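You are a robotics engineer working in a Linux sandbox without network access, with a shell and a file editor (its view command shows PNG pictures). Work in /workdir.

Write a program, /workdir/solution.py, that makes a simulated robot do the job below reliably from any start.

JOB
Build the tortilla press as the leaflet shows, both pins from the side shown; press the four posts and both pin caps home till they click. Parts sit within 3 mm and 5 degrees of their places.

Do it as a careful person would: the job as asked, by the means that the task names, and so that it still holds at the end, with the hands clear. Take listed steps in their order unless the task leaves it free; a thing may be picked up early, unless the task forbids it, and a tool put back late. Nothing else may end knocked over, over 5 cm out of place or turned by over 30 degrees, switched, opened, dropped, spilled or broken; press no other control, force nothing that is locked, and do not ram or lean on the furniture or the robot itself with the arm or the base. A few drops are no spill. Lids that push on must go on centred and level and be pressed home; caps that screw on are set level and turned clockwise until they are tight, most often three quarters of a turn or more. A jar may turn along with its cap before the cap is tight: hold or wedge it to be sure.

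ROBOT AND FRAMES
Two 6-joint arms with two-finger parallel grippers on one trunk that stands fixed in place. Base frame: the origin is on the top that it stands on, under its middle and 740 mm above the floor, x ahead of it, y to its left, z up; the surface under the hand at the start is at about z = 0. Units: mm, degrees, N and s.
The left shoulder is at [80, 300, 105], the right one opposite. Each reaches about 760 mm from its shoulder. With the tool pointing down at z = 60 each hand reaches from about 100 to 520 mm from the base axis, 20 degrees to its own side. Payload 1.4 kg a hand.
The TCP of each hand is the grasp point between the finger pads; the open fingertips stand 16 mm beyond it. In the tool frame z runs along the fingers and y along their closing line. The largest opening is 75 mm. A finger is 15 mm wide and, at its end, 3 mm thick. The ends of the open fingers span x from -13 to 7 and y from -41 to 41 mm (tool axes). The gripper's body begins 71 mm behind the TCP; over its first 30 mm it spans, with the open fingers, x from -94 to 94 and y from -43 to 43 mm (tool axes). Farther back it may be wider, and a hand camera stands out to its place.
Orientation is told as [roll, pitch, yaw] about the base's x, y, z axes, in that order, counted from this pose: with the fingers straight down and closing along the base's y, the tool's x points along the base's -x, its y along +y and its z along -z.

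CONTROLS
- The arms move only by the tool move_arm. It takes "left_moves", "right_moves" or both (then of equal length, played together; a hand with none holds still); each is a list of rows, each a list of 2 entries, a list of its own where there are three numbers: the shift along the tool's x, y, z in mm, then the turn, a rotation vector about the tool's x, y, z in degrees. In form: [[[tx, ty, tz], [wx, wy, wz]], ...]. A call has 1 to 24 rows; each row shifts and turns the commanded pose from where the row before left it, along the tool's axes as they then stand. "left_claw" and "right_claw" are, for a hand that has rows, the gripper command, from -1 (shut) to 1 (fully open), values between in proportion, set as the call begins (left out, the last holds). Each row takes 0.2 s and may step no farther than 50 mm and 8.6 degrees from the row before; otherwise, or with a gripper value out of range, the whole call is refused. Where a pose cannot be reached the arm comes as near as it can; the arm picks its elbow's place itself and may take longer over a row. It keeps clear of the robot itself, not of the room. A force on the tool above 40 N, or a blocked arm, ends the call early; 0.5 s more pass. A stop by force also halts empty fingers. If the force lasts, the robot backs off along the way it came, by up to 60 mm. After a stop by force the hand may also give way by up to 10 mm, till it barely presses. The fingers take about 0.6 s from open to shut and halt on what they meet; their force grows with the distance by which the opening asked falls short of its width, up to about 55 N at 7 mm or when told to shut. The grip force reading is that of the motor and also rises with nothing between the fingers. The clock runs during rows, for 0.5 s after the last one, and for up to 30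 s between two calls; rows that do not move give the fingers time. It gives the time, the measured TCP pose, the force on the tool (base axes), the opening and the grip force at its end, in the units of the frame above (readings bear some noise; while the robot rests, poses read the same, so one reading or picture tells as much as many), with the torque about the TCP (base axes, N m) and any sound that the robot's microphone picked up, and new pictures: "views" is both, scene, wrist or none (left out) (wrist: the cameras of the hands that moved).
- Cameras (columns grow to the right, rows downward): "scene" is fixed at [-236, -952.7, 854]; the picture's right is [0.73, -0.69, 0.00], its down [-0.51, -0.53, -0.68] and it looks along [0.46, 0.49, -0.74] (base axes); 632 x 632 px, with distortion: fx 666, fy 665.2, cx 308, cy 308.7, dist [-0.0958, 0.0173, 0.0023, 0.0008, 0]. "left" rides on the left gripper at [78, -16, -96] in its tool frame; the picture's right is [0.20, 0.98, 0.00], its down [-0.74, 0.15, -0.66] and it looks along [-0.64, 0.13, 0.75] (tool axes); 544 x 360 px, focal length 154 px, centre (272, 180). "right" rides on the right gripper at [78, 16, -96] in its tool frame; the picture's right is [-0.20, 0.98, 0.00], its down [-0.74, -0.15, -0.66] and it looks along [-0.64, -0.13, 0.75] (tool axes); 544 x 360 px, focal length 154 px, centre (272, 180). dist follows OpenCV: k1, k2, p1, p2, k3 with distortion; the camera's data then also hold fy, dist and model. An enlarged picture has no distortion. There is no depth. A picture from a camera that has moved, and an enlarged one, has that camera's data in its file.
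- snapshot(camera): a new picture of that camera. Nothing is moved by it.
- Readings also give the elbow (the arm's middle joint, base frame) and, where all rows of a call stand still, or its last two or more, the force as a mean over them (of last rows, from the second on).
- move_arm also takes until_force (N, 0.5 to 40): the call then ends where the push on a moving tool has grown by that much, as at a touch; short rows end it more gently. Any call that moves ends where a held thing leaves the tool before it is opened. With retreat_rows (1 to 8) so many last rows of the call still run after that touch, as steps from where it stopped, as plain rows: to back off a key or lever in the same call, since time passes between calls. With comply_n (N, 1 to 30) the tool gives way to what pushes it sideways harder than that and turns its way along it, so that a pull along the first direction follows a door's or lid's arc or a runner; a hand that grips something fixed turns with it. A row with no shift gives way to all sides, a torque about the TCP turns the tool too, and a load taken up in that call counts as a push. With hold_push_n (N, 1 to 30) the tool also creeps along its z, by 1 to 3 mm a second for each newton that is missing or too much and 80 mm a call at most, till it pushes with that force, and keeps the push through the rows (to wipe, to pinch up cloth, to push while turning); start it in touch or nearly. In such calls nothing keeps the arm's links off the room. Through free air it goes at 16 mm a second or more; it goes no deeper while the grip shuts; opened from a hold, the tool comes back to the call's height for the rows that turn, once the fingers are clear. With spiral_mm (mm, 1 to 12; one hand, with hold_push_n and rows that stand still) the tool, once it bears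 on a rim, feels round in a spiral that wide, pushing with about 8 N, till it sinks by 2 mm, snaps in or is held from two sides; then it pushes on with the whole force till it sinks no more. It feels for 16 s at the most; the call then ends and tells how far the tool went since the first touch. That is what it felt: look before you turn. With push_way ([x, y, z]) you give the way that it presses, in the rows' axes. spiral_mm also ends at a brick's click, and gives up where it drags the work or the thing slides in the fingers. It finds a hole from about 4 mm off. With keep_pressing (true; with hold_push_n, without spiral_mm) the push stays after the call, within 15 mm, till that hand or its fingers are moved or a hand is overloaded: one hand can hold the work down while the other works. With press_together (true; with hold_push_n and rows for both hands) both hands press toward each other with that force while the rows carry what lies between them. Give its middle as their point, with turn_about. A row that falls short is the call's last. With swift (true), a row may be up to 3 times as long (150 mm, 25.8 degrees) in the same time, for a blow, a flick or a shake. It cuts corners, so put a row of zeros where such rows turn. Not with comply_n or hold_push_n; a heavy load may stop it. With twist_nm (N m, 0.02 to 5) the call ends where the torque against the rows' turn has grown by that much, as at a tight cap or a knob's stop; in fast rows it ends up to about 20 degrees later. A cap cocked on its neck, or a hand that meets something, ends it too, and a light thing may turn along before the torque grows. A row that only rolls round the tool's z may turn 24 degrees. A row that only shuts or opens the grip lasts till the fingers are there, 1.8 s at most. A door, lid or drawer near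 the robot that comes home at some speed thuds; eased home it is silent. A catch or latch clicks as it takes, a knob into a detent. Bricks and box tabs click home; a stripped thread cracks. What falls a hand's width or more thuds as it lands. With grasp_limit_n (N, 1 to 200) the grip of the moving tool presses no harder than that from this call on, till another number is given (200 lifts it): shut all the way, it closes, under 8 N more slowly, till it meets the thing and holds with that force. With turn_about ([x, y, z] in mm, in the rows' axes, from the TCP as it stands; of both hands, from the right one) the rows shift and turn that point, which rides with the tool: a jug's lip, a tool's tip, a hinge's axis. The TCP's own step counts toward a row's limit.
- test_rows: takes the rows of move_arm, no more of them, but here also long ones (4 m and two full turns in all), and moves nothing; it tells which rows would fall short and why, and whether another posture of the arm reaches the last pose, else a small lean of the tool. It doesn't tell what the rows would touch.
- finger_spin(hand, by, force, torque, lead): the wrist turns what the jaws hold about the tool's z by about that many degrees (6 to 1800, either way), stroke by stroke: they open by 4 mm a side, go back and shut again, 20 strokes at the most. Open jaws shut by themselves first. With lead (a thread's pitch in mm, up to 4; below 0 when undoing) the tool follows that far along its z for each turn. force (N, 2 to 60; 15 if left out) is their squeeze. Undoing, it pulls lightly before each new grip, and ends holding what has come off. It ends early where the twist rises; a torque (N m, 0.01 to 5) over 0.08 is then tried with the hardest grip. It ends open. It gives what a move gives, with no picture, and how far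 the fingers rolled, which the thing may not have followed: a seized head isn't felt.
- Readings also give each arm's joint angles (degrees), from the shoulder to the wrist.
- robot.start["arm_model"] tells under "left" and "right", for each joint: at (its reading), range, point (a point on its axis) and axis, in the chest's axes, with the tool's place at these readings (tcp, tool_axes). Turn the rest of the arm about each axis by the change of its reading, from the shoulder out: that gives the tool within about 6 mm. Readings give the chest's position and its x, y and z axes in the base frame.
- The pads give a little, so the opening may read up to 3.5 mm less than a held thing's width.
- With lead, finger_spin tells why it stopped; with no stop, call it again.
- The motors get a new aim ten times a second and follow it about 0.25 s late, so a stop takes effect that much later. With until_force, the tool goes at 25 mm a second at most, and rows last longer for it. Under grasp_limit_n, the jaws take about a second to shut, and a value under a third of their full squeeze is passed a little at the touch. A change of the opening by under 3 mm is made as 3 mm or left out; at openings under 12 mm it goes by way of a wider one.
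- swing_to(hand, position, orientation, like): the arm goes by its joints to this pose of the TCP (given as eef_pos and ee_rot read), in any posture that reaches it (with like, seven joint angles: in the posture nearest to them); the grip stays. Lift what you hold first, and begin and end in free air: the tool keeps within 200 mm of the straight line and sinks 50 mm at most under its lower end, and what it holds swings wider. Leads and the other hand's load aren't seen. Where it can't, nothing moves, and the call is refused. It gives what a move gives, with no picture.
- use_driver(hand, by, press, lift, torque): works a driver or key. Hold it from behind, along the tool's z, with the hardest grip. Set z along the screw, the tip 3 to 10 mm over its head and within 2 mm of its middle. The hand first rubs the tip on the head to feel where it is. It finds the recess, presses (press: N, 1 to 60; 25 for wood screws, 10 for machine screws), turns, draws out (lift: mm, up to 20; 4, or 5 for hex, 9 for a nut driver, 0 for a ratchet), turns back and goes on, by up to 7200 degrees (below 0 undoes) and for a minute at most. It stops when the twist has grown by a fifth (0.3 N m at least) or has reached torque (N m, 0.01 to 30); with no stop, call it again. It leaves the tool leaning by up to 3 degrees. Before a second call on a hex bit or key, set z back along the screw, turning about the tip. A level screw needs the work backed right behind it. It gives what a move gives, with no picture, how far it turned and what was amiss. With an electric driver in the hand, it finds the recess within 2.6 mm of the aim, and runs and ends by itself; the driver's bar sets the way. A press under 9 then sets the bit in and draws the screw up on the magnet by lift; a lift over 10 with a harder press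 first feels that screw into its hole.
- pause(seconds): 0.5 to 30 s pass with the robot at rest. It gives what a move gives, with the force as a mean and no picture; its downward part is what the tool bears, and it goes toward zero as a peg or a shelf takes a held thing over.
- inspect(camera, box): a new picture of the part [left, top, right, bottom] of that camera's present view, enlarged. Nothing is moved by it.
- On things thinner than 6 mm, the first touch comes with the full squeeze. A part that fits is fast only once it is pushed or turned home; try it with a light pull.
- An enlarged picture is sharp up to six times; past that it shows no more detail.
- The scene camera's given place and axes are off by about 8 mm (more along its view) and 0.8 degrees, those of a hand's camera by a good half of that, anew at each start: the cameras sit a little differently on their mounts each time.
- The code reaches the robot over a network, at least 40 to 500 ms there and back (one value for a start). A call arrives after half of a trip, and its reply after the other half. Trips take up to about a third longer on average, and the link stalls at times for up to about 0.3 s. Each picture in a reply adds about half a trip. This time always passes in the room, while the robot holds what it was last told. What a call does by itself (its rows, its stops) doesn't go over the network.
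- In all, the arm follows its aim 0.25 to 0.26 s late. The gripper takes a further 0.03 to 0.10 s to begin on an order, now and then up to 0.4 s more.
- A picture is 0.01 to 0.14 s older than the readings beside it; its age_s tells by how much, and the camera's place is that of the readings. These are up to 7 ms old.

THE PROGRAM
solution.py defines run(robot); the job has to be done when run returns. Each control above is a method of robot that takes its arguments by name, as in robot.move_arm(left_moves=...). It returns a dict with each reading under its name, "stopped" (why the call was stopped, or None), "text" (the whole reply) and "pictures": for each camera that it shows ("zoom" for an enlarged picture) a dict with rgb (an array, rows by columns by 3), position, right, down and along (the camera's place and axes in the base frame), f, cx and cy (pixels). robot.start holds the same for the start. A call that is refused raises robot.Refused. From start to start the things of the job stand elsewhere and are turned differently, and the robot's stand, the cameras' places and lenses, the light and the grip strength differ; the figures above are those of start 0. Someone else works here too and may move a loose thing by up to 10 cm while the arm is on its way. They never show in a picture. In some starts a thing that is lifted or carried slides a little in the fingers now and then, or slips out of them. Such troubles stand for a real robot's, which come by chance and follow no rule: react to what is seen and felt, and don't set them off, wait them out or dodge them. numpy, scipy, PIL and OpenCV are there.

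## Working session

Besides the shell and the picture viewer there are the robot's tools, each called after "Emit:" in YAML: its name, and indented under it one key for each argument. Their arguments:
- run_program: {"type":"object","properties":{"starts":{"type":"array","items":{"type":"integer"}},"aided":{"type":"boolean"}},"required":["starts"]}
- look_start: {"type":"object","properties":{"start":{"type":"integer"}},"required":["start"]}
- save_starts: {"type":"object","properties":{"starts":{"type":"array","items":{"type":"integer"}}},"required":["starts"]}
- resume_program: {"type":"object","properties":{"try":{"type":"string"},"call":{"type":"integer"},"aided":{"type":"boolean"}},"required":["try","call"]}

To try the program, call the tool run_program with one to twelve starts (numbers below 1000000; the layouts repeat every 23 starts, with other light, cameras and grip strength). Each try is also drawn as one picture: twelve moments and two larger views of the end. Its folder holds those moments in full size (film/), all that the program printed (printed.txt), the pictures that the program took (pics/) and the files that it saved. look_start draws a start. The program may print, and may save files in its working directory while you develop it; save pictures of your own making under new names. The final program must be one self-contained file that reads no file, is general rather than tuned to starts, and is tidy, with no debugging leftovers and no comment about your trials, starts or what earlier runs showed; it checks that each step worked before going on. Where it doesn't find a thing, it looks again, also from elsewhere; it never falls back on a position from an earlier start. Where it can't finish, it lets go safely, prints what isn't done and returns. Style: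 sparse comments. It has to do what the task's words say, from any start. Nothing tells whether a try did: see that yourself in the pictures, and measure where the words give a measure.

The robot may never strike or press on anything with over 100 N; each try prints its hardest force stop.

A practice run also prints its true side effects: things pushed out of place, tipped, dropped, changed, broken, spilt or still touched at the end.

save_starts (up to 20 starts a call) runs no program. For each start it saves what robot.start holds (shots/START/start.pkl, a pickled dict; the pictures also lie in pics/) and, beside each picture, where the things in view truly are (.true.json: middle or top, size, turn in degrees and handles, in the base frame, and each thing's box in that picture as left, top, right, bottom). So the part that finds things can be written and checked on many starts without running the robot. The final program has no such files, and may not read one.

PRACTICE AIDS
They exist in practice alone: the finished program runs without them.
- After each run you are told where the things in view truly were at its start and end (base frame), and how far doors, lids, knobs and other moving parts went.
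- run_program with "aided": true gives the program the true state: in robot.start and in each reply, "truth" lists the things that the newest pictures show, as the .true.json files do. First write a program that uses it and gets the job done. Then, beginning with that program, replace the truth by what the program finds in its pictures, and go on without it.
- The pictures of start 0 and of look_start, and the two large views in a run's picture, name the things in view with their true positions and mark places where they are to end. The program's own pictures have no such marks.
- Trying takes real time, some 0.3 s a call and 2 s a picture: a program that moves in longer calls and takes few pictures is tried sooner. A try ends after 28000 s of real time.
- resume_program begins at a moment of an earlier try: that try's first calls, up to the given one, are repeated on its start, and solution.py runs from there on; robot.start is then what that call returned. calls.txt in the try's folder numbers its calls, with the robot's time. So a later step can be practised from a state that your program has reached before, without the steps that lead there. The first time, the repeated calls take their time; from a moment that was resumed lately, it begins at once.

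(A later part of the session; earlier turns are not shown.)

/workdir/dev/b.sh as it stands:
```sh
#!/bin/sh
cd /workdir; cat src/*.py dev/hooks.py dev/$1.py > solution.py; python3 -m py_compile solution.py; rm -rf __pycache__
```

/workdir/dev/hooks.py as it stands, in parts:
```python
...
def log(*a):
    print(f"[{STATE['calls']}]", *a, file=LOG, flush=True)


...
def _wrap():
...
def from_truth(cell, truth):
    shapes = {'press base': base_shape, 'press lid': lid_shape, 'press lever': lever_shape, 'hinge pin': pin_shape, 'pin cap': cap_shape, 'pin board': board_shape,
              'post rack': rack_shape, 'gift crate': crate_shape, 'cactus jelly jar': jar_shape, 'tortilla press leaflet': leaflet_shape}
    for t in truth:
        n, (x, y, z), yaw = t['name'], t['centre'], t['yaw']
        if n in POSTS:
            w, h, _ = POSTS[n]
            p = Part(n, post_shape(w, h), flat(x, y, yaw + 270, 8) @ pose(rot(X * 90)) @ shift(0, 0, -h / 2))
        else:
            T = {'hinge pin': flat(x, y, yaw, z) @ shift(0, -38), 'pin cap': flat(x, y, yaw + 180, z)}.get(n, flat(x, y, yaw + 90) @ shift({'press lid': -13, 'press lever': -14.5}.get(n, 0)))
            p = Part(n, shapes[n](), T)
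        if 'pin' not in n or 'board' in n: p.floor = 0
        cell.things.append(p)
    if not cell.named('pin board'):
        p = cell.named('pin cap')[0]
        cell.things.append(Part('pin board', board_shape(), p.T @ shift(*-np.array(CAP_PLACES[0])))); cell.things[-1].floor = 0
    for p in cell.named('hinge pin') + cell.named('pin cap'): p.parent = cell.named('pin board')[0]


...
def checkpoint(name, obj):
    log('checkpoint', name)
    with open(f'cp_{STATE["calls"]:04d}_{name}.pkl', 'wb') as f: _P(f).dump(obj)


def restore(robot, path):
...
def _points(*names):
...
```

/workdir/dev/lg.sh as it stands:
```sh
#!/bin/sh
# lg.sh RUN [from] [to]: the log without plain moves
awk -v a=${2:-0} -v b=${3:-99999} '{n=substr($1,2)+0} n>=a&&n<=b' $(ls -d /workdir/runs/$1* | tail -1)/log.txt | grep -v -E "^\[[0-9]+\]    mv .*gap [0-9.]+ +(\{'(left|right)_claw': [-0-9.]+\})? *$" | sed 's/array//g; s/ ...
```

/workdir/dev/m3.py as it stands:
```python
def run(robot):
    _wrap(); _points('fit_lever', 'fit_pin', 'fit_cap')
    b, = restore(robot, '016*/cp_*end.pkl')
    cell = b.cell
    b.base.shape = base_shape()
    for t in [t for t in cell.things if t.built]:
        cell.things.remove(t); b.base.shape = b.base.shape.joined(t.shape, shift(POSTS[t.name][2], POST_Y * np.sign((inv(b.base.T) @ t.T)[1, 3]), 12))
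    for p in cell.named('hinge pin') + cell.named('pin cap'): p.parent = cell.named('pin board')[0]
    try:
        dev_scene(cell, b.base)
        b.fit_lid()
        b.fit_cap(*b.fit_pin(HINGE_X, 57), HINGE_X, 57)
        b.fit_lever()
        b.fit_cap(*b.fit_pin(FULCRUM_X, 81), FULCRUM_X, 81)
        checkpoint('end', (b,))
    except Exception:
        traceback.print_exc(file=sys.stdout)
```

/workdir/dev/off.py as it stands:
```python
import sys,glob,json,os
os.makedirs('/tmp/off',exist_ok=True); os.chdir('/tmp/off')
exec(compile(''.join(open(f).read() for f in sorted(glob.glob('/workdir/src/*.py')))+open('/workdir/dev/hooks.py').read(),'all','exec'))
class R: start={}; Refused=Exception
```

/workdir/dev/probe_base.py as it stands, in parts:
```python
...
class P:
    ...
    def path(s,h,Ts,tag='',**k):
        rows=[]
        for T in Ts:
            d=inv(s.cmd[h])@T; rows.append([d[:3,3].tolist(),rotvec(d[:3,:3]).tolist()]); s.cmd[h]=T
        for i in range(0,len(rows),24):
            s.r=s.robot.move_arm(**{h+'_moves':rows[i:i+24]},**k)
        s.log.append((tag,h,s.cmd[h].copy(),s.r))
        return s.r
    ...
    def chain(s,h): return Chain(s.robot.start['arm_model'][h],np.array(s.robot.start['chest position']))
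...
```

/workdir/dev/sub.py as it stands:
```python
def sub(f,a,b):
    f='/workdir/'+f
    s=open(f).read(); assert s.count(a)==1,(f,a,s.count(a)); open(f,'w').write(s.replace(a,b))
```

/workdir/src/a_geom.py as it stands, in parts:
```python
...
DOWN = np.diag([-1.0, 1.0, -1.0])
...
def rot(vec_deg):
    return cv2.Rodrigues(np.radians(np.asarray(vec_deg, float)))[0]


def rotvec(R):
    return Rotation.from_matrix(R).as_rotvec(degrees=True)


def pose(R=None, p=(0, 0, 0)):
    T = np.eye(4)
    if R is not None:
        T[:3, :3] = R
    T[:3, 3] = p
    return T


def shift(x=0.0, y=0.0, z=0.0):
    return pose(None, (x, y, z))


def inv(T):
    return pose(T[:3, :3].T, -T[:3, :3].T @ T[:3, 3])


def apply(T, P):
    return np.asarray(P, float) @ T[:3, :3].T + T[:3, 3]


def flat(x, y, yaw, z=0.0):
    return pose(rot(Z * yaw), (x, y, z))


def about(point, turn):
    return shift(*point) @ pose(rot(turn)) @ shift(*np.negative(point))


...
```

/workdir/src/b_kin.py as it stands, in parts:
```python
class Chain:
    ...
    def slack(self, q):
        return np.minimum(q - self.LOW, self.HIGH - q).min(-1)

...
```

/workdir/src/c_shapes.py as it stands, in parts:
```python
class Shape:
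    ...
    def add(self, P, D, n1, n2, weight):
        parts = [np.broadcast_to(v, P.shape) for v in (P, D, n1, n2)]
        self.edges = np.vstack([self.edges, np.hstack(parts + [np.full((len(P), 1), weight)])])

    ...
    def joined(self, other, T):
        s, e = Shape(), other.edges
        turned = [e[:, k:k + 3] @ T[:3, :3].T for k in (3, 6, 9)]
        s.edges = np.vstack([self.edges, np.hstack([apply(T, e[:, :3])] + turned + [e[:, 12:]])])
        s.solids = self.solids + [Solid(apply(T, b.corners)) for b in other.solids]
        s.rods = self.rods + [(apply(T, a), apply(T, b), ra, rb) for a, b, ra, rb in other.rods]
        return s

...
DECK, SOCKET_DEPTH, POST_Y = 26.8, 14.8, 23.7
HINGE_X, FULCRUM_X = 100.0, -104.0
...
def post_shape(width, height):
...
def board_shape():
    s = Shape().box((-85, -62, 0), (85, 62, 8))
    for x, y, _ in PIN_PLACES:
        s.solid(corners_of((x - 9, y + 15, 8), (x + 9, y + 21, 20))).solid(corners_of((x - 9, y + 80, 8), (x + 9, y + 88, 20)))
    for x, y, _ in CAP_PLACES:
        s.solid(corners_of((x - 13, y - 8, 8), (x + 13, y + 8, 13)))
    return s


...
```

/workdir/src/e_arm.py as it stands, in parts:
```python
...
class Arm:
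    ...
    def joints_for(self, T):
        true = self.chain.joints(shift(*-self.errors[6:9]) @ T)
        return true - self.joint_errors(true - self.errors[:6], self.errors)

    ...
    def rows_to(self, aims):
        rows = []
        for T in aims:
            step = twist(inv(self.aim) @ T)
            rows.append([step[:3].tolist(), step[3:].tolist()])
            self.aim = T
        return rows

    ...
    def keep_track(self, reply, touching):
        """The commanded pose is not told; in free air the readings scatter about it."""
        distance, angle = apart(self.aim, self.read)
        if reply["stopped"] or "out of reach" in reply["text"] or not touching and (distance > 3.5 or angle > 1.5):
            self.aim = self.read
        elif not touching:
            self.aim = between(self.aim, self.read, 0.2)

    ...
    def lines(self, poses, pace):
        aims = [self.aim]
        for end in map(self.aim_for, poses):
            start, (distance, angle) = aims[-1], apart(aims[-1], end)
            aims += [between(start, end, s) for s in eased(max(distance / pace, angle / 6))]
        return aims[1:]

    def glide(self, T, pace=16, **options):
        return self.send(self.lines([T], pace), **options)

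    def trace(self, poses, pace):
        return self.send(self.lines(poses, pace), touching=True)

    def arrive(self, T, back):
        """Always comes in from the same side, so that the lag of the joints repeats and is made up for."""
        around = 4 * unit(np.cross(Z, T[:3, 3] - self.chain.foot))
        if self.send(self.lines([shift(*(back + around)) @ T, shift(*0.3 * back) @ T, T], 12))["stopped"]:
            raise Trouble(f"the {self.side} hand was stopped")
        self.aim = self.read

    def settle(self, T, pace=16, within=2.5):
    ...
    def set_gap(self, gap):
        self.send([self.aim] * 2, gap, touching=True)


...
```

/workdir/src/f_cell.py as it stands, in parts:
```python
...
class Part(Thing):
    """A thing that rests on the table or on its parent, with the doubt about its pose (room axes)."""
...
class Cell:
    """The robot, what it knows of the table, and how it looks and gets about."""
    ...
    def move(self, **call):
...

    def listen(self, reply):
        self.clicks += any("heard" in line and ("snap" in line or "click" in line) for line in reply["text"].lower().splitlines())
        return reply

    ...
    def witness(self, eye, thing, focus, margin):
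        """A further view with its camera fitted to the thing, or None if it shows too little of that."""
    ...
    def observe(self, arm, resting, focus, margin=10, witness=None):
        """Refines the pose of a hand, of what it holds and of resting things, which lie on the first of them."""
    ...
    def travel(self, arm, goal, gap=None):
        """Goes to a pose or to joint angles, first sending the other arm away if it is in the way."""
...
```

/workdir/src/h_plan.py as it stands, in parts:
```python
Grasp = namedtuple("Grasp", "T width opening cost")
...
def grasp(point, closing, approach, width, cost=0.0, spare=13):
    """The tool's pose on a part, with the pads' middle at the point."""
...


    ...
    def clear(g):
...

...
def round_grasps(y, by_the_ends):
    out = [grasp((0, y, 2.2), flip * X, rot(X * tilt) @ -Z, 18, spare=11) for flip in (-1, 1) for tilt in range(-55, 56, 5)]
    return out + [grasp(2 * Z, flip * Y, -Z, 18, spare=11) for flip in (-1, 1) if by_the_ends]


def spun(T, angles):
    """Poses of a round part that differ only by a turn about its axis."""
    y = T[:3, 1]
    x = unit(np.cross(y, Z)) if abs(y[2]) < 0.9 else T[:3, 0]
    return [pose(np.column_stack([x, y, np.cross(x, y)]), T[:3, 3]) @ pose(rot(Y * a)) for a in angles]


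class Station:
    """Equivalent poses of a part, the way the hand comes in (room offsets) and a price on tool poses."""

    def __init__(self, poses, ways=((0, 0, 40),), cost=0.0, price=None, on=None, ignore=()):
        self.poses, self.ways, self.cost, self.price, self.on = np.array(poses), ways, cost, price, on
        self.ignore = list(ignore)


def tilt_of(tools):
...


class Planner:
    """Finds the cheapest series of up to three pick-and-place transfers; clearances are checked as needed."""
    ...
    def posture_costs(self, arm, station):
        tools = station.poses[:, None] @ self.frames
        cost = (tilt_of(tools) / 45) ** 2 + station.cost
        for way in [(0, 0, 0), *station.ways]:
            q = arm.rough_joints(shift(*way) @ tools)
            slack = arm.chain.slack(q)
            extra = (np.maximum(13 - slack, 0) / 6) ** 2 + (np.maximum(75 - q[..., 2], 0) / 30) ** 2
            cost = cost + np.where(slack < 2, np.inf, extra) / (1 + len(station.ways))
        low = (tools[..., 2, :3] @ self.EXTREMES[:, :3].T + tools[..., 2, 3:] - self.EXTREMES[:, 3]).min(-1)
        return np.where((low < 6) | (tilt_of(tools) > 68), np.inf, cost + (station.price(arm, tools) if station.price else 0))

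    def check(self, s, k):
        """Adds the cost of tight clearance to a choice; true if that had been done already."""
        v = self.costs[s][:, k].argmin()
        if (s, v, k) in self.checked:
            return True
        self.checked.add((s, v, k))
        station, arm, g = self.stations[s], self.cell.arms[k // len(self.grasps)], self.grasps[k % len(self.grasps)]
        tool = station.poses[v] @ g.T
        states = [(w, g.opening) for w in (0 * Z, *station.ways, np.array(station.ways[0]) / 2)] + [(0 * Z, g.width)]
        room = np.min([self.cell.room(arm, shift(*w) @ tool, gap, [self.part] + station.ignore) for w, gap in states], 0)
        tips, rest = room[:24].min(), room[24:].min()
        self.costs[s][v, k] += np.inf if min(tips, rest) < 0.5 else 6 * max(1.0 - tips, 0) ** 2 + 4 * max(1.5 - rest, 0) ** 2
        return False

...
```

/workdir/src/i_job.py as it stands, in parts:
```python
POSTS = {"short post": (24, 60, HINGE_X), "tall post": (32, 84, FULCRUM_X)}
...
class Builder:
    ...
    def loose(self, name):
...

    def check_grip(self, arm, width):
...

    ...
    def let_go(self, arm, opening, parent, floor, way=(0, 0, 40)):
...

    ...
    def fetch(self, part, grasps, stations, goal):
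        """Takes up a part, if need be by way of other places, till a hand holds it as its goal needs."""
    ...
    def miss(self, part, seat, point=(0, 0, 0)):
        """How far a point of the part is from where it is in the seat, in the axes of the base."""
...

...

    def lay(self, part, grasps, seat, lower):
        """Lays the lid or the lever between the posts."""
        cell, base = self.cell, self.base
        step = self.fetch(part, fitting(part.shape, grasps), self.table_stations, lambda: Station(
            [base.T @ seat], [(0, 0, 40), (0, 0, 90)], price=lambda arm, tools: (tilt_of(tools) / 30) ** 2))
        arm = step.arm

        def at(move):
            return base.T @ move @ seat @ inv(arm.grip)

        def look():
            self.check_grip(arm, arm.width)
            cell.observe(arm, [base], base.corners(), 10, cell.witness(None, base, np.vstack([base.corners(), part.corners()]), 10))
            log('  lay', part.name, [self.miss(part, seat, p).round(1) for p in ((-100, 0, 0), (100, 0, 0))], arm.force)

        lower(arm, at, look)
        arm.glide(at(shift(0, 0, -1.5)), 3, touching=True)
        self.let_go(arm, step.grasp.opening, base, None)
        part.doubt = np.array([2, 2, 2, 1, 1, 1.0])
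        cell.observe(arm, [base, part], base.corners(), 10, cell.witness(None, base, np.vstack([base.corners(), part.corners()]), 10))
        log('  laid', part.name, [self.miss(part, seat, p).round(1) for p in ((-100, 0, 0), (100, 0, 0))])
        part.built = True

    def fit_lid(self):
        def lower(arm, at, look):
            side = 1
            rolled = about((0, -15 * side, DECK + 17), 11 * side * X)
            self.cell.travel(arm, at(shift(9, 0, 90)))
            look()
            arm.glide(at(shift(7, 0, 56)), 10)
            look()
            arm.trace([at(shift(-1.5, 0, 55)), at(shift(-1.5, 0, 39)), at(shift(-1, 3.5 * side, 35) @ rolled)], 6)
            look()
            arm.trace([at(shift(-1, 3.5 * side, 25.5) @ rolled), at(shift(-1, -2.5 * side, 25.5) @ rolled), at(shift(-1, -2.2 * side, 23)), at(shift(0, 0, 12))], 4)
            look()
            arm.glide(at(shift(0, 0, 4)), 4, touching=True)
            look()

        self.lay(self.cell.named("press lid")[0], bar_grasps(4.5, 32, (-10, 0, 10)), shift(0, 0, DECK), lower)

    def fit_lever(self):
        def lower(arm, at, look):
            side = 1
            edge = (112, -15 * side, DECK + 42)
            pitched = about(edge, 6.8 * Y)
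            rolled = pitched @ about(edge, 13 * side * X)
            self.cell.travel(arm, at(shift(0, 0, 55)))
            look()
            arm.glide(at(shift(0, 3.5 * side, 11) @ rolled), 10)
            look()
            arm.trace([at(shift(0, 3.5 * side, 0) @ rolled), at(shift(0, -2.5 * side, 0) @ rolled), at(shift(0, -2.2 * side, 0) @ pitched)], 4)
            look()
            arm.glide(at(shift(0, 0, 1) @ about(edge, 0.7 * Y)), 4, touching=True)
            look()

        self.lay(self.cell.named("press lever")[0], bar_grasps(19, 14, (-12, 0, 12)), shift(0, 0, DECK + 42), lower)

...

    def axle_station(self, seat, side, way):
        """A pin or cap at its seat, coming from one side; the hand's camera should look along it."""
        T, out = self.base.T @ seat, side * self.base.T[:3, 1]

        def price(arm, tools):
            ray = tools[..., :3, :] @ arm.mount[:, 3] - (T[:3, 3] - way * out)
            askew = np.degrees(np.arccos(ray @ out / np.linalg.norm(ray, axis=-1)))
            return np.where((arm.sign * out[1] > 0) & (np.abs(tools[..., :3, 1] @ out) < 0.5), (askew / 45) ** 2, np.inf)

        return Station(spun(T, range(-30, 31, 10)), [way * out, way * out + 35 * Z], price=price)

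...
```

```bash
cd /workdir; cat > /tmp/e.py <<'E'
import sys,re; sys.path.insert(0,'/workdir/dev')
from sub import sub
s=open('/workdir/src/i_job.py').read()
s=s[:s.index("    def axle_station")]+'''    def axle_station(self, seat, side, way, sight=1.0, alone=False):
        """A pin or cap at its seat, coming from one side; the hand's camera should look along it."""
        T, out = self.base.T @ seat, side * self.base.T[:3, 1]

        def price(arm, tools):
            ray = tools[..., :3, :] @ arm.mount[:, 3] - (T[:3, 3] - 40 * out)
            askew = np.degrees(np.arccos(ray @ out / np.linalg.norm(ray, axis=-1)))
            corners = tools[..., None, :3, :] @ np.column_stack([Planner.EXTREMES[:, :3], np.ones(4)])[:, :, None]
            beyond = (Planner.EXTREMES[:, 3] - (corners[..., 0] - self.base.T[:3, 3]) @ out).max(-1)
            fits = (arm.sign * out[1] > 0) & (np.abs(tools[..., :3, 1] @ out) < 0.5) & (alone | (beyond < -2))
            return np.where(fits, sight * (askew / 45) ** 2, np.inf)

        return Station(spun(T, range(-40, 41, 10)), [way * out, way * out + 35 * Z], price=price)

    def spin_of(self, step, seat):
        return seat @ pose(rot(Y * rotvec((self.base.T @ seat)[:3, :3].T @ step.target[1][:3, :3])[1]))

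    def fit_pin(self, x, z):
        cell, base, pin = self.cell, self.base, self.loose("hinge pin")[0]
        seat, tip = shift(x, -POST_Y - 15.6, z), 84 * Y
        step = self.fetch(pin, round_grasps(-2.5, False), self.round_stations, lambda: self.axle_station(shift(0, -16) @ seat, -1, 70, alone=True))
        arm, seat = step.arm, self.spin_of(step, seat)

        def at(out, up=0):
            return base.T @ shift(0, -out, up) @ seat @ inv(arm.grip)

        def look():
            self.check_grip(arm, arm.width)
            focus = np.vstack([pin.corners(), apply(base.T @ seat, (0, 8, 0))])
            cell.observe(arm, [base], focus, 60, cell.witness(None, base, focus, 80))
            log('  pin', self.miss(pin, seat).round(1), self.miss(pin, seat, tip).round(1), arm.force, base.T[:2, 3])

        cell.travel(arm, at(92, 35))
        look()
        arm.glide(at(92))
        for _ in range(10):
            arm.arrive(at(81), -12 * base.T[:3, 1])
            look()
            if np.hypot(*self.miss(pin, seat, tip)[::2]) < 1.6:
                break
        for out in (66, 50, 33, 16):
            arm.glide(at(out), 5, touching=True)
            base.doubt = np.array([2, 4, 0.2, 0.15, 0.15, 1.5])
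            look()
        self.let_go(arm, step.grasp.opening, base, None)
        pin.built = True
        return pin

    def fit_cap(self, pin, x, z):
        cell, base, cap = self.cell, self.base, self.loose("pin cap")[0]
        seat, home = shift(x, POST_Y + 18, z), shift(x, -POST_Y - 15.6, z)
        step = self.fetch(cap, round_grasps(3, True), self.round_stations, lambda: self.axle_station(seat, 1, 25))
        arm, seat = step.arm, self.spin_of(step, seat)

        def at(out, up=0):
            return base.T @ shift(0, out, up) @ seat @ inv(arm.grip)

        def look():
            self.check_grip(arm, arm.width)
            focus = np.vstack([cap.corners(), apply(base.T @ seat, (0, -10, 0))])
            cell.observe(arm, [base], focus, 70, cell.witness(None, base, focus, 80))
            log('  cap', self.miss(cap, seat, -9 * Y).round(1), arm.force, backer.force, base.T[:2, 3])

        backing = Planner(cell, pin, round_grasps(-5.5, False), [self.axle_station(home, -1, 16, 0.2)] * 2).solve()[0]
        backer, g, home = backing.arm, backing.grasp, self.spin_of(backing, home)

        def backing_at(out, up=0):
            return base.T @ shift(0, -out, up) @ home @ g.T

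        cell.travel(arm, at(28, 35))
        look()
        arm.glide(at(28))
        cell.travel(backer, backing_at(-self.miss(pin, home)[1], 35), g.opening)
        for up in (16, 0):
            cell.observe(backer, [base, pin], pin.corners(), 60)
            out = -self.miss(pin, home)[1]
            backer.settle(backing_at(out, up), 8, 2)
        backer.set_gap(0)
        backer.glide(backing_at(-1), 4, touching=True)
        pin.T = base.T @ home
        for _ in range(10):
            arm.arrive(at(16), 12 * base.T[:3, 1])
            look()
            if np.hypot(*self.miss(cap, seat, -9 * Y)[::2]) < 1.6:
                break
        clicks = cell.clicks
        for a, b in ((6, -2), (0, -4), (-4, -8), (-8, -12), (-12, -16), (-16, -20), (-20, -24)):
            reply = cell.together({arm: at(a), backer: backing_at(b)}, 3)
            log('  press', a, self.miss(cap, seat).round(1), (backer.hand.T - backing_at(0))[:3, 3], arm.force, backer.force)
            if cell.clicks > clicks or reply["stopped"]:
                break
        cell.together({arm: at(0), backer: backing_at(0)}, 4)
        self.let_go(arm, step.grasp.opening, base, None)
        backer.set_gap(g.opening)
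        backer.glide(backing_at(8, 35))
        cap.built = True
'''
open('/workdir/src/i_job.py','w').write(s)
sub('src/f_cell.py',"    def listen(",'''    def together(self, goals, pace):
        """Moves both hands at once, in touch with something."""
        aims = {arm: arm.lines([T], pace) for arm, T in goals.items()}
        n = max(map(len, aims.values()))
        reply = self.move(**{arm.side + "_moves": arm.rows_to(way + way[-1:] * (n - len(way))) for arm, way in aims.items()})
        for arm in goals:
            arm.keep_track(reply, True)
        return reply

    def listen(''')
sub('dev/hooks.py',"""            p = Part(n, post_shape(w, h), flat(x, y, yaw + 270, 8) @ pose(rot(X * 90)) @ shift(0, 0, -h / 2))""",
"""            p = Part(n, post_shape(w, h), flat(x, y, yaw + 270, 8) @ pose(rot(X * 90)) @ shift(0, 0, -h / 2) if t['tilt'] > 45 else flat(x, y, yaw + 90))""")
E
python3 /tmp/e.py; sed -i 's/b.fit_cap(\*b.fit_pin/b.fit_cap(b.fit_pin/' dev/m3.py
cat > dev/fake.py <<'E'
exec(open('/workdir/dev/off.py').read())
def truth(s):
    T=[];seen=set()
    for c in ['scene','left','right']:
        for t in json.load(open(f'/workdir/shots/{s}/pics/000_{c}.true.json'))['things']:
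            k=(t['name'],tuple(t['centre']))
            if k not in seen: seen.add(k); T.append(t)
    N={t['name']:t for t in T}
    if 'tortilla press leaflet' not in N: T.append(dict(name='tortilla press leaflet',centre=[602,N['press base']['centre'][1]-30,0],yaw=-90))
    if 'pin board' not in N:
        p=max([t for t in T if t['name']=='hinge pin'],key=lambda t:t['centre'][0]); T.append(dict(name='pin board',centre=[p['centre'][0]-.5,p['centre'][1]+4,0],yaw=p['yaw']-90))
    return T
class Fake:
    Refused=Exception
    def __init__(s,n):
        s.start=pickle.load(open(f'/workdir/shots/{n}/start.pkl','rb')); s.r=dict(s.start); s.r.update(text='heard: snap',stopped=None); s.n=0
        s.T={h:pose(Rotation.from_euler('xyz',s.r[h+'_ee_rot'],degrees=True).as_matrix()@DOWN,s.r[h+'_eef_pos']) for h in ('left','right')}
    def move_arm(s,**k):
        s.n+=1
        for h in s.T:
            for t,w in k.get(h+'_moves',[]):
                assert np.linalg.norm(t)<=50 and np.linalg.norm(w)<=8.6,(t,w)
                s.T[h]=s.T[h]@pose(rot(w),t)
            if h+'_claw' in k: s.r[h+'_finger_gap']=max(37.5*(k[h+'_claw']+1),17.5)
            s.r[h+'_eef_pos']=s.T[h][:3,3].tolist(); s.r[h+'_ee_rot']=Rotation.from_matrix(s.T[h][:3,:3]@DOWN).as_euler('xyz',degrees=True).tolist()
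        return dict(s.r)
def world(s):
    cell=Cell(Fake(s)); from_truth(cell,truth(s)); return cell
Cell.observe=lambda *a,**k: None
Cell.witness=lambda *a,**k: None
Builder.check_grip=lambda *a: None
solve=Planner.solve; PLANS=[]
def solve2(self):
    r=solve(self); PLANS.append((self.total,r)); return r
Planner.solve=solve2
def short(s):
    a,b=s.source[1]@s.grasp.T,s.target[1]@s.grasp.T
    return f"{s.arm.side[0]}{tilt_of(a)*np.sign(a[2,0]+1e-6):.0f}>{tilt_of(b)*np.sign(b[2,0]+1e-6):.0f}"
if __name__=='__main__':
  for s in map(int,sys.argv[1:]):
    cell=world(s); b=Builder(cell); out=[]; t0=time.time(); S={}
    def ideal(name,seat):
        for t in cell.arms: t.held=None
        p=b.loose(name)[0]; p.T=b.base.T@seat; p.built=True; p.parent=b.base; p.floor=None; return p
    for n,(w,h,x) in POSTS.items():
        for side,p in zip((1,-1),cell.named(n)): cell.things.remove(p); b.base.shape=b.base.shape.joined(p.shape,shift(x,side*POST_Y,12))
    steps=[('lid',b.fit_lid,('press lid',shift(0,0,DECK))),('pin',lambda:b.fit_pin(100,57),('hinge pin',shift(100,-55,57))),('cap',lambda:b.fit_cap([p for p in cell.named('hinge pin') if p.built][-1],100,57),('pin cap',shift(100,41.7,57))),
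       ('lever',b.fit_lever,('press lever',shift(0,0,DECK+42))),('pin',lambda:b.fit_pin(-104,81),('hinge pin',shift(-104,-55,81))),('cap',lambda:b.fit_cap([p for p in cell.named('hinge pin') if p.built][-1],-104,81),('pin cap',shift(-104,41.7,81)))]
    for n,f,i in steps:
        PLANS.clear(); e=''
        try: f()
        except IndexError: e='(unseen)'
        except Trouble as x: e='!!'+str(x)+'@'+','.join(str(fr.name) for fr in traceback.extract_tb(x.__traceback__)[-3:]); ideal(*i)
        out.append(n+' '+(f'{PLANS[0][0]:.0f} '+','.join(map(short,PLANS[0][1])) if PLANS else '')+(' b'+short(PLANS[-1][1][0]).split('>')[0] if n=='cap' and not e else '')+e)
    print(s,b.base.T[:2,3].round(),f'{time.time()-t0:.0f}s',' | '.join(out),flush=True)
E
(python3 dev/fake.py 0 1 2 3 4 5 6 7 8 9 10 > /tmp/a.txt 2>&1 & python3 dev/fake.py 11 12 13 14 15 16 17 18 19 20 21 22 > /tmp/b.txt 2>&1; wait); cat /tmp/a.txt /tmp/b.txt | sed 's/no hand can bring the [a-z ]* to its place@fetch,solve2,solve/NOPLAN/g'
```

```text
0 [ 289. -369.] 5s lid 7 r-10>-10 | pin 14 r-16>-5 | cap 21 r-15>0,l-45>-57!!the left hand cannot reach its aim@glide,lines,aim_for | lever 7 r-15>-15 | pin 14 r-16>-5 | cap 20 r-30>0,l-40>-54!!no hand can bring the hinge pin to its place@fit_cap,solve2,solve
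1 [345. -28.] 5s lid !!NOPLAN | pin 11 r33>30 | cap !!NOPLAN | lever 17 l10>10,l-30>-30 | pin 9 r15>0 | cap !!NOPLAN
2 [ 346. -217.] 4s lid 7 r-10>-10 | pin 12 r21>18 | cap !!NOPLAN | lever 8 r-15>-15 | pin 12 r21>18 | cap !!NOPLAN
3 [345.  71.] 5s lid 14 l0>0,l-15>-15 | pin 8 r-15>-18 | cap !!NOPLAN | lever 8 l-20>-20 | pin 8 r-10>-10 | cap !!NOPLAN
4 [340.  70.] 6s lid 7 l-15>-15 | pin 8 r-15>-18 | cap 19 r0>-15,l-40>-40 br-40 | lever 8 l-20>-20 | pin 8 r-10>-10 | cap 20 r0>-30,l-40>-40 br-40
5 [359.  68.] 5s lid 15 l0>0,l-15>-15 | pin 8 r-20>-22 | cap !!NOPLAN | lever 8 l-20>-20 | pin 8 r-10>-10 | cap !!NOPLAN
6 [ 358. -328.] 3s lid 7 r-10>-10 | pin 13 r15>10 | cap !!NOPLAN | lever 7 r-15>-15 | pin 13 r15>0 | cap !!NOPLAN
7 [357.  23.] 5s lid 15 l0>0,l-20>-20 | pin 8 r-15>-18 | cap !!NOPLAN | lever 8 l-25>-25 | pin 8 r-15>-15 | cap !!NOPLAN
8 [ 318. -221.] 6s lid 7 r-10>-10 | pin 12 r21>18 | cap 18 r0>0,l-40>-48 br-41 | lever 8 r-20>-20 | pin 12 r21>25 | cap 18 r0>0,l-40>-40 br36
9 [343. -10.] 5s lid 15 l0>0,l-20>-20 | pin 9 r15>10 | cap !!NOPLAN | lever 9 l-25>-25 | pin 8 r15>0 | cap !!NOPLAN
10 [340.  70.] 5s lid 7 l-15>-15 | pin 8 r-15>-18 | cap !!NOPLAN | lever 8 l-20>-20 | pin 8 r-15>-15 | cap !!NOPLAN
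11 [340.  70.] 6s lid 7 l-15>-15 | pin 8 r-15>-18 | cap 19 r0>-15,l-40>-40 br-40 | lever 8 l-20>-20 | pin 8 r-10>-10 | cap 20 r0>-30,l-40>-40 br-40
12 [ 340. -330.] 3s lid 7 r-10>-10 | pin 15 r-18>-14 | cap !!NOPLAN | lever 9 r-25>-25 | pin 15 r-18>-10 | cap !!NOPLAN
13 [340.  70.] 4s lid 7 l-15>-15 | pin 8 r-15>-18 | cap !!NOPLAN | lever 8 l-20>-20 | pin 8 r-15>-15 | cap !!NOPLAN
14 [297. -17.] 5s lid 8 l-20>-20 | pin 9 r15>0 | cap !!NOPLAN | lever 17 l-5>-5,l-25>-25 | pin 8 r15>0 | cap !!NOPLAN
15 [ 340. -130.] 4s lid 7 r-10>-10 | pin 11 r25>20 | cap !!NOPLAN | lever 13 r-35>-35 | pin 11 r25>22 | cap !!NOPLAN
16 [356.  81.] 5s lid 14 l0>0,l-15>-15 | pin 8 r-15>-25 | cap !!NOPLAN | lever 8 l-20>-20 | pin 8 r-10>-10 | cap !!NOPLAN
17 [340.  20.] 4s lid 8 l-15>-15 | pin 8 r-5>-11 | cap !!NOPLAN | lever 8 l-25>-25 | pin 8 r-10>-10 | cap !!NOPLAN
18 [ 337. -238.] 6s lid 7 r-10>-10 | pin 12 r21>18 | cap 18 r0>0,l-40>-48 br-41 | lever 9 r-20>-20 | pin 12 r18>14 | cap 18 r0>0,l-40>-40 br36
19 [340. -30.] 4s lid 8 l-20>-20 | pin 9 r15>10 | cap !!NOPLAN | lever 13 l-25>-25!!the left hand cannot reach its aim@glide,lines,aim_for | pin 8 r15>0 | cap !!NOPLAN
20 [ 328. -121.] 4s lid 7 r-10>-10 | pin 11 r29>25 | cap !!NOPLAN | lever 10 r-30>-30 | pin 11 r16>5 | cap !!NOPLAN
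21 [300.  93.] 7s lid 14 l0>0,l-10>-10 | pin 15 r0>4,l-11>-15 | cap !!NOPLAN | lever 17 l-20>-20,l-15>-15 | pin 15 r0>4,l-11>-18 | cap !!NOPLAN
22 [334.  31.] 7s lid 15 l0>0,l-15>-15 | pin 8 r-15>-18 | cap 19 r0>0,l-40>-40 br-40 | lever 8 l-20>-20 | pin 8 r-10>-10 | cap 20 r0>-30,l-40>-40 br-40
```

```bash
cd /workdir; python3 - <<'E'
import sys; sys.path.insert(0,'/workdir/dev')
from sub import sub
sub('src/h_plan.py',"grasp(2 * Z, flip * Y","grasp(4.2 * Z, flip * Y")
sub('src/c_shapes.py',"(x - 13, y - 8, 8), (x + 13, y + 8, 13)","(x - 13, y - 6.5, 8), (x + 13, y + 6.5, 13)")
E
cat > dev/fk.sh <<'E'
#!/bin/sh
cd /workdir; (python3 dev/${F:-fake}.py 0 1 2 3 4 5 6 7 8 9 10 > /tmp/a.txt 2>&1 & python3 dev/${F:-fake}.py 11 12 13 14 15 16 17 18 19 20 21 22 > /tmp/b.txt 2>&1; wait); cat /tmp/a.txt /tmp/b.txt | sed 's/no hand can bring the [a-z ]* to its place@fetch,solve2,solve/NOPLAN/g'
E
sh dev/fk.sh | cut -d'|' -f3,6 | cat -n | sed 's/^ *//'
```

```text
1	 cap 20 r-15>0,l-45>-57!!the left hand cannot reach its aim@glide,lines,aim_for | cap 18 r-30>0,l-40>-54!!no hand can bring the hinge pin to its place@fit_cap,solve2,solve
2	 cap 17 r0>-15,l-40>-40 br-40 | cap 17 r0>-15,l-40>-40 br-40
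3	 cap 17 r0>0,l-40>-48 br-41 | cap 17 r0>0,l-40>-40 br31
4	 cap 18 r0>-15,l-40>-40 br-40 | cap 18 r0>-45,l-40>-40 br-40
5	 cap 18 r0>-15,l-40>-40 br-40 | cap 18 r0>-30,l-40>-40 br-40
6	 cap 18 r0>-15,l-40>-40 br-40 | cap 18 r0>-45,l-40>-40 br-40
7	 cap 20 r-15>0,l-45>-57!!the left hand cannot reach its aim@glide,lines,aim_for | cap 17 r-15>0,l-40>-54 br36
8	 cap 17 r0>-30,l-40>-40 br-40 | cap 17 r0>-30,l-40>-40 br-40
9	 cap 17 r0>0,l-40>-48 br-41 | cap 17 r0>0,l-40>-40 br36
10	 cap 17 r0>-15,l-40>-40 br-40 | cap 17 r0>-15,l-40>-40 br-40
11	 cap 18 r0>-15,l-40>-40 br-40 | cap 18 r0>-30,l-40>-40 br-40
12	 cap 18 r0>-15,l-40>-40 br-40 | cap 18 r0>-30,l-40>-40 br-40
13	 cap 20 r-30>0,l-45>-57 br36 | cap 19 r-30>0,l-40>-54 br41
14	 cap 18 r0>-15,l-40>-40 br-40 | cap 18 r0>-30,l-40>-40 br-40
15	 cap 17 r0>0,l-40>-40 br-40 | cap 17 r0>0,l-40>-40 br-40
16	 cap 17 r0>0,l-40>-41 br-40 | cap 17 r0>0,l-40>-40 br-40
17	 cap 18 r0>-15,l-40>-40 br-41 | cap 18 r0>-45,l-40>-40 br-40
18	 cap 17 r0>-30,l-40>-40 br-40 | cap 17 r0>-30,l-40>-40 br-40
19	 cap 17 r0>0,l-40>-48 br-41 | cap 17 r0>0,l-40>-40 br36
20	 cap 17 r0>-15,l-40>-40 br-40 | cap 17 r0>-15,l-40>-40 br-40
21	 cap 17 r0>0,l-40>-40 br-40 | cap 17 r0>0,l-40>-40 br-40
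22	 cap 18 r0>-15,r-40>-40 bl-40 | cap 18 r0>-30,r-40>-40 bl-40
23	 cap 17 r0>-30,l-40>-40 br-40 | cap 17 r0>-30,l-40>-40 br-40
```

```bash
cd /workdir; cat > /tmp/e.py <<'E'
import sys,re; sys.path.insert(0,'/workdir/dev')
from sub import sub
sub('src/h_plan.py',"""def spun(""",'''def head_pushes():
    """Poses of the shut fingers in which their tips bear on the back of a pin's head."""
    tip, knee = (np.array([(x, side * y, z) for x in xs for side in (-1, 1)]) for xs, y, z in (((6, -6.5), 3, 16), ((6.5, -31), 7.2, -11.5)))
    out = []
    for yaw in range(0, 360, 15):
        for lean in range(10, 56, 8):
            R = rot(X * lean) @ rot(Z * yaw) @ DOWN
            ahead = (tip @ R[1]).max()
            if (knee @ R[1]).max() < ahead + 2:
                centre = R @ (0, 0, 16)
                out.append(Grasp(pose(R, (-centre[0], -8 - ahead, -2.5 - centre[2])), 0, 0, 0.0))
    return out


def spun(''')
sub('src/h_plan.py',"""    def __init__(self, poses, ways=((0, 0, 40),), cost=0.0, price=None, on=None, ignore=()):
        self.poses, self.ways, self.cost, self.price, self.on = np.array(poses), ways, cost, price, on
        self.ignore = list(ignore)
""","""    def __init__(self, poses, ways=((0, 0, 40),), push=(0, 0, 0), cost=0.0, price=None, on=None):
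        self.poses, self.ways, self.push, self.cost, self.price, self.on = np.array(poses), ways, push, cost, price, on
""")
sub('src/h_plan.py',"for way in [(0, 0, 0), *station.ways]:","for way in [station.push, *station.ways]:")
sub('src/h_plan.py',"[self.part] + station.ignore","[self.part]")
sub('src/h_plan.py',"the way the hand comes in (room offsets) and a price","the way in and the push beyond (room offsets), and a price")
sub('src/i_job.py',"[way * out, way * out + 35 * Z], price=price)","[way * out, way * out + 35 * Z], -20 * out * (not alone), price=price)")
sub('src/i_job.py',"            fits = (arm.sign * out[1] > 0) & (np.abs(tools[..., :3, 1] @ out) < 0.5) & (alone | (beyond < -2))","            fits = (arm.sign * out[1] > 0) & ((sight == 0) | (np.abs(tools[..., :3, 1] @ out) < 0.5)) & (alone | (beyond < -2))")
sub('src/i_job.py',"round_grasps(-5.5, False), [self.axle_station(home, -1, 16, 0.2)] * 2)","head_pushes(), [self.axle_station(home, -1, 24, 0)] * 2)")
sub('src/i_job.py',"""        cell.travel(backer, backing_at(-self.miss(pin, home)[1], 35), g.opening)
        for up in (16, 0):
            cell.observe(backer, [base, pin], pin.corners(), 60)
            out = -self.miss(pin, home)[1]
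            backer.settle(backing_at(out, up), 8, 2)
        backer.set_gap(0)
        backer.glide(backing_at(-1), 4, touching=True)
""","""        cell.travel(backer, backing_at(8 - self.miss(pin, home)[1], 30), 0)
        for up in (0, None):
            cell.observe(backer, [base, pin], pin.corners(), 60)
            if up is not None:
                backer.settle(backing_at(8 - self.miss(pin, home)[1], up), 8, 2)
        backer.glide(backing_at(0), 4, touching=True)
""")
sub('src/i_job.py',"""        backer.set_gap(g.opening)
        backer.glide(backing_at(8, 35))
""","""        backer.trace([backing_at(10), backing_at(14, 35)], 12)
""")
sub('src/i_job.py',"def lay(self, part, grasps, seat, lower):","def lay(self, part, grasps, seat, hover, lower):")
sub('src/i_job.py',"[(0, 0, 40), (0, 0, 90)], price","[(0, 0, 40), base.T[:3, :3] @ hover], price")
sub('src/i_job.py',"""        lower(arm, at, look)
""","""        cell.travel(arm, at(shift(*hover)))
        look()
        side = max((-1, 1), key=lambda s: arm.chain.slack(arm.joints_for(at(shift(0, 0, hover[2] / 2) @ about(seat[:3, 3], 12 * s * X)))))
        lower(arm, at, look, side)
""")
s=open('/workdir/src/i_job.py').read()
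s=s.replace("""        def lower(arm, at, look):
            side = 1
""","""        def lower(arm, at, look, side):
""").replace("""            self.cell.travel(arm, at(shift(9, 0, 90)))
            look()
            arm.glide(at(shift(7, 0, 56)), 10)
""","""            arm.glide(at(shift(5, 0, 54)), 10)
""").replace("""            self.cell.travel(arm, at(shift(0, 0, 55)))
            look()
""","").replace("shift(0, 0, DECK), lower)","shift(0, 0, DECK), (18, 0, 66), lower)").replace("shift(0, 0, DECK + 42), lower)","shift(0, 0, DECK + 42), (0, 0, 48), lower)")
open('/workdir/src/i_job.py','w').write(s)
sub('dev/fake.py',"max(37.5*(k[h+'_claw']+1),17.5)","max(37.5*(k[h+'_claw']+1),17.5*bool(s.cell.arms[h=='right'].held or 20<s.r[h+'_finger_gap']<50))")
sub('dev/fake.py',"cell=Cell(Fake(s));","cell=Cell(Fake(s)); cell.robot.cell=cell;")
E
python3 /tmp/e.py; sh dev/fk.sh | cut -c1-250
```

```text
0 [ 289. -369.] 4s lid 7 r-5>-5 | pin 14 r-16>-5 | cap 22 r-15>0,l-50>-61 br-14 | lever 7 r-5>-5 | pin 14 r-16>-5 | cap 19 r-30>0,l-45>-57!!the right hand finds no free way@<lambda>,fit_cap,travel
1 [345. -28.] 5s lid !!NOPLAN | pin 11 r33>30 | cap 17 r0>-15,l-40>-40 br-14 | lever 16 l10>10,l-20>-20 | pin 9 r15>0 | cap 17 r0>-15,l-40>-40 br10
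2 [ 346. -217.] 5s lid 7 r-5>-5 | pin 12 r21>18 | cap 17 r0>0,l-40>-48 br-14 | lever 8 r-15>-15 | pin 12 r21>18 | cap 17 r0>0,l-40>-40 br-14
3 [345.  71.] 6s lid 14 l0>0,l-10>-10 | pin 8 r-15>-18 | cap 18 r0>-15,l-40>-40 br21 | lever 7 l-10>-10 | pin 8 r-10>-10 | cap 18 r0>-45,l-40>-40 br10
4 [340.  70.] 6s lid 7 l-10>-10 | pin 8 r-15>-18 | cap 18 r0>-15,l-40>-40 br21 | lever 7 l-10>-10 | pin 8 r-10>-10 | cap 18 r0>-30,l-40>-40 br10
5 [359.  68.] 6s lid 14 l0>0,l-10>-10 | pin 8 r-20>-22 | cap 18 r0>-15,l-40>-40 br21 | lever 7 l-15>-15 | pin 8 r-10>-10 | cap 18 r0>-45,l-40>-40 br10
6 [ 358. -328.] 4s lid 7 r-5>-5 | pin 13 r15>10 | cap 21 r-15>0,l-50>-61 br-14 | lever 7 r-5>-5 | pin 13 r15>0 | cap 18 r-15>0,l-40>-54 br-14
7 [357.  23.] 6s lid 12 l-10>-10 | pin 8 r-15>-18 | cap 17 r0>-30,l-40>-40 br21 | lever 8 l-15>-15 | pin 8 r-15>-15 | cap 17 r0>-30,l-40>-40 br10
8 [ 318. -221.] 5s lid 7 r-5>-5 | pin 12 r21>18 | cap 17 r0>0,l-40>-48 br-14 | lever 8 r-20>-20 | pin 12 r21>25 | cap 17 r0>0,l-40>-40 br-14
9 [343. -10.] 5s lid 10 l-15>-15 | pin 9 r15>10 | cap 17 r0>-15,l-40>-40 br-14 | lever 8 l-20>-20 | pin 8 r15>0 | cap 17 r0>-15,l-40>-40 br10
10 [340.  70.] 6s lid 7 l-10>-10 | pin 8 r-15>-18 | cap 18 r0>-15,l-40>-40 br21 | lever 7 l-10>-10 | pin 8 r-15>-15 | cap 18 r0>-30,l-40>-40 br10
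11 [340.  70.] 6s lid 7 l-10>-10 | pin 8 r-15>-18 | cap 18 r0>-15,l-40>-40 br21 | lever 7 l-10>-10 | pin 8 r-10>-10 | cap 18 r0>-30,l-40>-40 br10
12 [ 340. -330.] 5s lid 7 r-5>-5 | pin 15 r-18>-14 | cap 21 r-30>0,l-50>-61 br-14 | lever 9 r-25>-25 | pin 15 r-18>-10 | cap 19 r-30>0,l-40>-54 br-14
13 [340.  70.] 6s lid 7 l-10>-10 | pin 8 r-15>-18 | cap 18 r0>-15,l-40>-40 br21 | lever 7 l-10>-10 | pin 8 r-15>-15 | cap 18 r0>-30,l-40>-40 br10
14 [297. -17.] 6s lid 8 l-15>-15 | pin 9 r15>0 | cap 17 r0>0,l-40>-40 br10 | lever 16 l-15>-15,l-15>-15 | pin 8 r15>0 | cap 17 r0>0,l-40>-40 br10
15 [ 340. -130.] 5s lid 7 r-10>-10 | pin 11 r25>20 | cap 17 r0>0,l-40>-41 br-14 | lever 13 r-35>-35 | pin 11 r25>22 | cap 17 r0>0,l-40>-40 br10
16 [356.  81.] 6s lid 14 l0>0,l-10>-10 | pin 8 r-15>-25 | cap 18 r0>-15,l-40>-40 br21 | lever 7 l-10>-10 | pin 8 r-10>-10 | cap 18 r0>-45,l-40>-40 br10
17 [340.  20.] 6s lid 8 l-10>-10 | pin 8 r-5>-11 | cap 17 r0>-30,l-40>-40 br-14 | lever 8 l-15>-15 | pin 8 r-10>-10 | cap 17 r0>-30,l-40>-40 br10
18 [ 337. -238.] 5s lid 7 r-5>-5 | pin 12 r21>18 | cap 17 r0>0,l-40>-48 br-14 | lever 9 r-20>-20 | pin 12 r18>14 | cap 17 r0>0,l-40>-40 br-14
19 [340. -30.] 5s lid 8 l-20>-20 | pin 9 r15>10 | cap 17 r0>-15,l-40>-40 br-14 | lever 10 l-20>-20 | pin 8 r15>0 | cap 17 r0>-15,l-40>-40 br10
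20 [ 328. -121.] 5s lid 7 r-5>-5 | pin 11 r29>25 | cap 17 r0>0,l-40>-41 br10 | lever 10 r-30>-30 | pin 11 r16>5 | cap 17 r0>0,l-40>-40 br10
21 [300.  93.] 7s lid 14 l0>0,l-5>-5 | pin 15 r0>4,l-11>-15 | cap 18 r0>-15,r-40>-40 bl10 | lever 16 l-20>-20,l-5>-5 | pin 15 r0>4,l-11>-18 | cap 18 r0>-30,r-40>-40 bl-14
22 [334.  31.] 5s lid 14 l0>0,l-10>-10 | pin 8 r-15>-18 | cap 17 r0>-30,l-40>-40 br-14 | lever 7 l-15>-15 | pin 8 r-10>-10 | cap 17 r0>-30,l-40>-40 br10
```

```bash
cd /workdir
cat > dev/m3.py <<'E'
def run(robot):
    _wrap(); _points('fit_lever', 'fit_pin', 'fit_cap')
    b, x, z = restore(robot, '018*/cp_*fit_pin.pkl')
    cell = b.cell
    cell.named('pin board')[0].shape = board_shape()
    try:
        b.fit_cap(b.fit_pin(HINGE_X, 57), HINGE_X, 57)
        b.fit_lever()
        b.fit_cap(b.fit_pin(FULCRUM_X, 81), FULCRUM_X, 81)
        checkpoint('end', (b,))
    except Exception:
        traceback.print_exc(file=sys.stdout)
E
sh dev/b.sh m3; tail -1 runs/018_start13/calls.txt
```

```text
277 431.2 s inspect
```

Emit:
resume_program:
  try: "runs/018_start13"
  call: 277

```text
start 13: the program ran to its end; ended at 712 s after 167 calls; force stops 0; side effects: tp cap1 is still touched; picture: runs/019_start13/film.png
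truly, at the start (base frame, mm): press base middle [340.0, 70.0, 14.0], turned -90.0 degrees; press lid middle [290.0, 314.0, 21.0], turned -2.0 degrees; press lever middle [425.0, 349.0, 25.0], turned 2.0 degrees; hinge pin middle [186.0, -273.0, 22.0], turned 5.0 degrees; hinge pin middle [240.0, -268.0, 22.0], turned 5.0 degrees; short post middle [155.0, 196.0, 8.0], turned -51.0 degrees; short post middle [126.0, -93.0, 8.0], turned 45.0 degrees; tall post middle [469.0, -247.0, 8.0], turned -49.0 degrees; tall post middle [139.0, 40.0, 8.0], turned -137.0 degrees; pin cap middle [290.0, -225.0, 17.0], turned -175.0 degrees; pin cap middle [295.0, -285.0, 17.0], turned -175.0 degrees; pin board middle [240.0, -265.0, 11.0], turned -85.0 degrees; cactus jelly jar middle [320.0, 495.0, 41.0], turned -90.0 degrees; post rack middle [255.0, -95.0, 10.0], turned -90.0 degrees; cactus jelly jar middle [210.0, 495.0, 41.0], turned -90.0 degrees; tortilla press leaflet middle [595.0, 33.0, 133.0], turned -89.0 degrees
truly, at the end (base frame, mm): press base middle [337.0, 87.0, 14.0], turned -98.0 degrees; press lid middle [349.0, 85.0, 48.0], turned -97.0 degrees; press lever middle [353.0, 85.0, 94.0], turned -98.0 degrees; hinge pin middle [435.0, 71.0, 56.0], turned 172.0 degrees; hinge pin middle [229.0, 40.0, 77.0], turned -35.0 degrees; short post middle [439.0, 97.0, 42.0], turned 83.0 degrees; short post middle [433.0, 50.0, 42.0], turned -98.0 degrees; tall post middle [231.0, 78.0, 54.0], turned -98.0 degrees; tall post middle [237.0, 125.0, 54.0], turned 83.0 degrees; pin cap middle [441.0, 115.0, 56.0], turned 172.0 degrees; pin cap middle [244.0, 169.0, 83.0], turned 173.0 degrees; post rack middle [255.0, -95.0, 10.0], turned -90.0 degrees; pin board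 middle [239.0, -265.0, 11.0], turned -85.0 degrees; cactus jelly jar middle [210.0, 495.0, 41.0], turned -90.0 degrees; cactus jelly jar middle [320.0, 495.0, 41.0], turned -90.0 degrees; tortilla press leaflet middle [595.0, 33.0, 133.0], turned -89.0 degrees
Traceback (most recent call last):
  File "solution.py", line 1695, in run
    b.fit_cap(b.fit_pin(FULCRUM_X, 81), FULCRUM_X, 81)
    ~~~~~~~~~^^^^^^^^^^^^^^^^^^^^^^^^^^^^^^^^^^^^^^^^^
  File "solution.py", line 1677, in g
    return f(self, *a)
  File "solution.py", line 1502, in fit_cap
    cell.observe(backer, [base, pin], pin.corners(), 60)
    ~~~~~~~~~~~~^^^^^^^^^^^^^^^^^^^^^^^^^^^^^^^^^^^^^^^^
  File "solution.py", line 1589, in observe2
    return observe(self, arm, resting, focus, margin, witness)
  File "solution.py", line 911, in observe
    raise Lost(worst)
<run_path>.Lost: the hinge pin is not seen where it was expected
```

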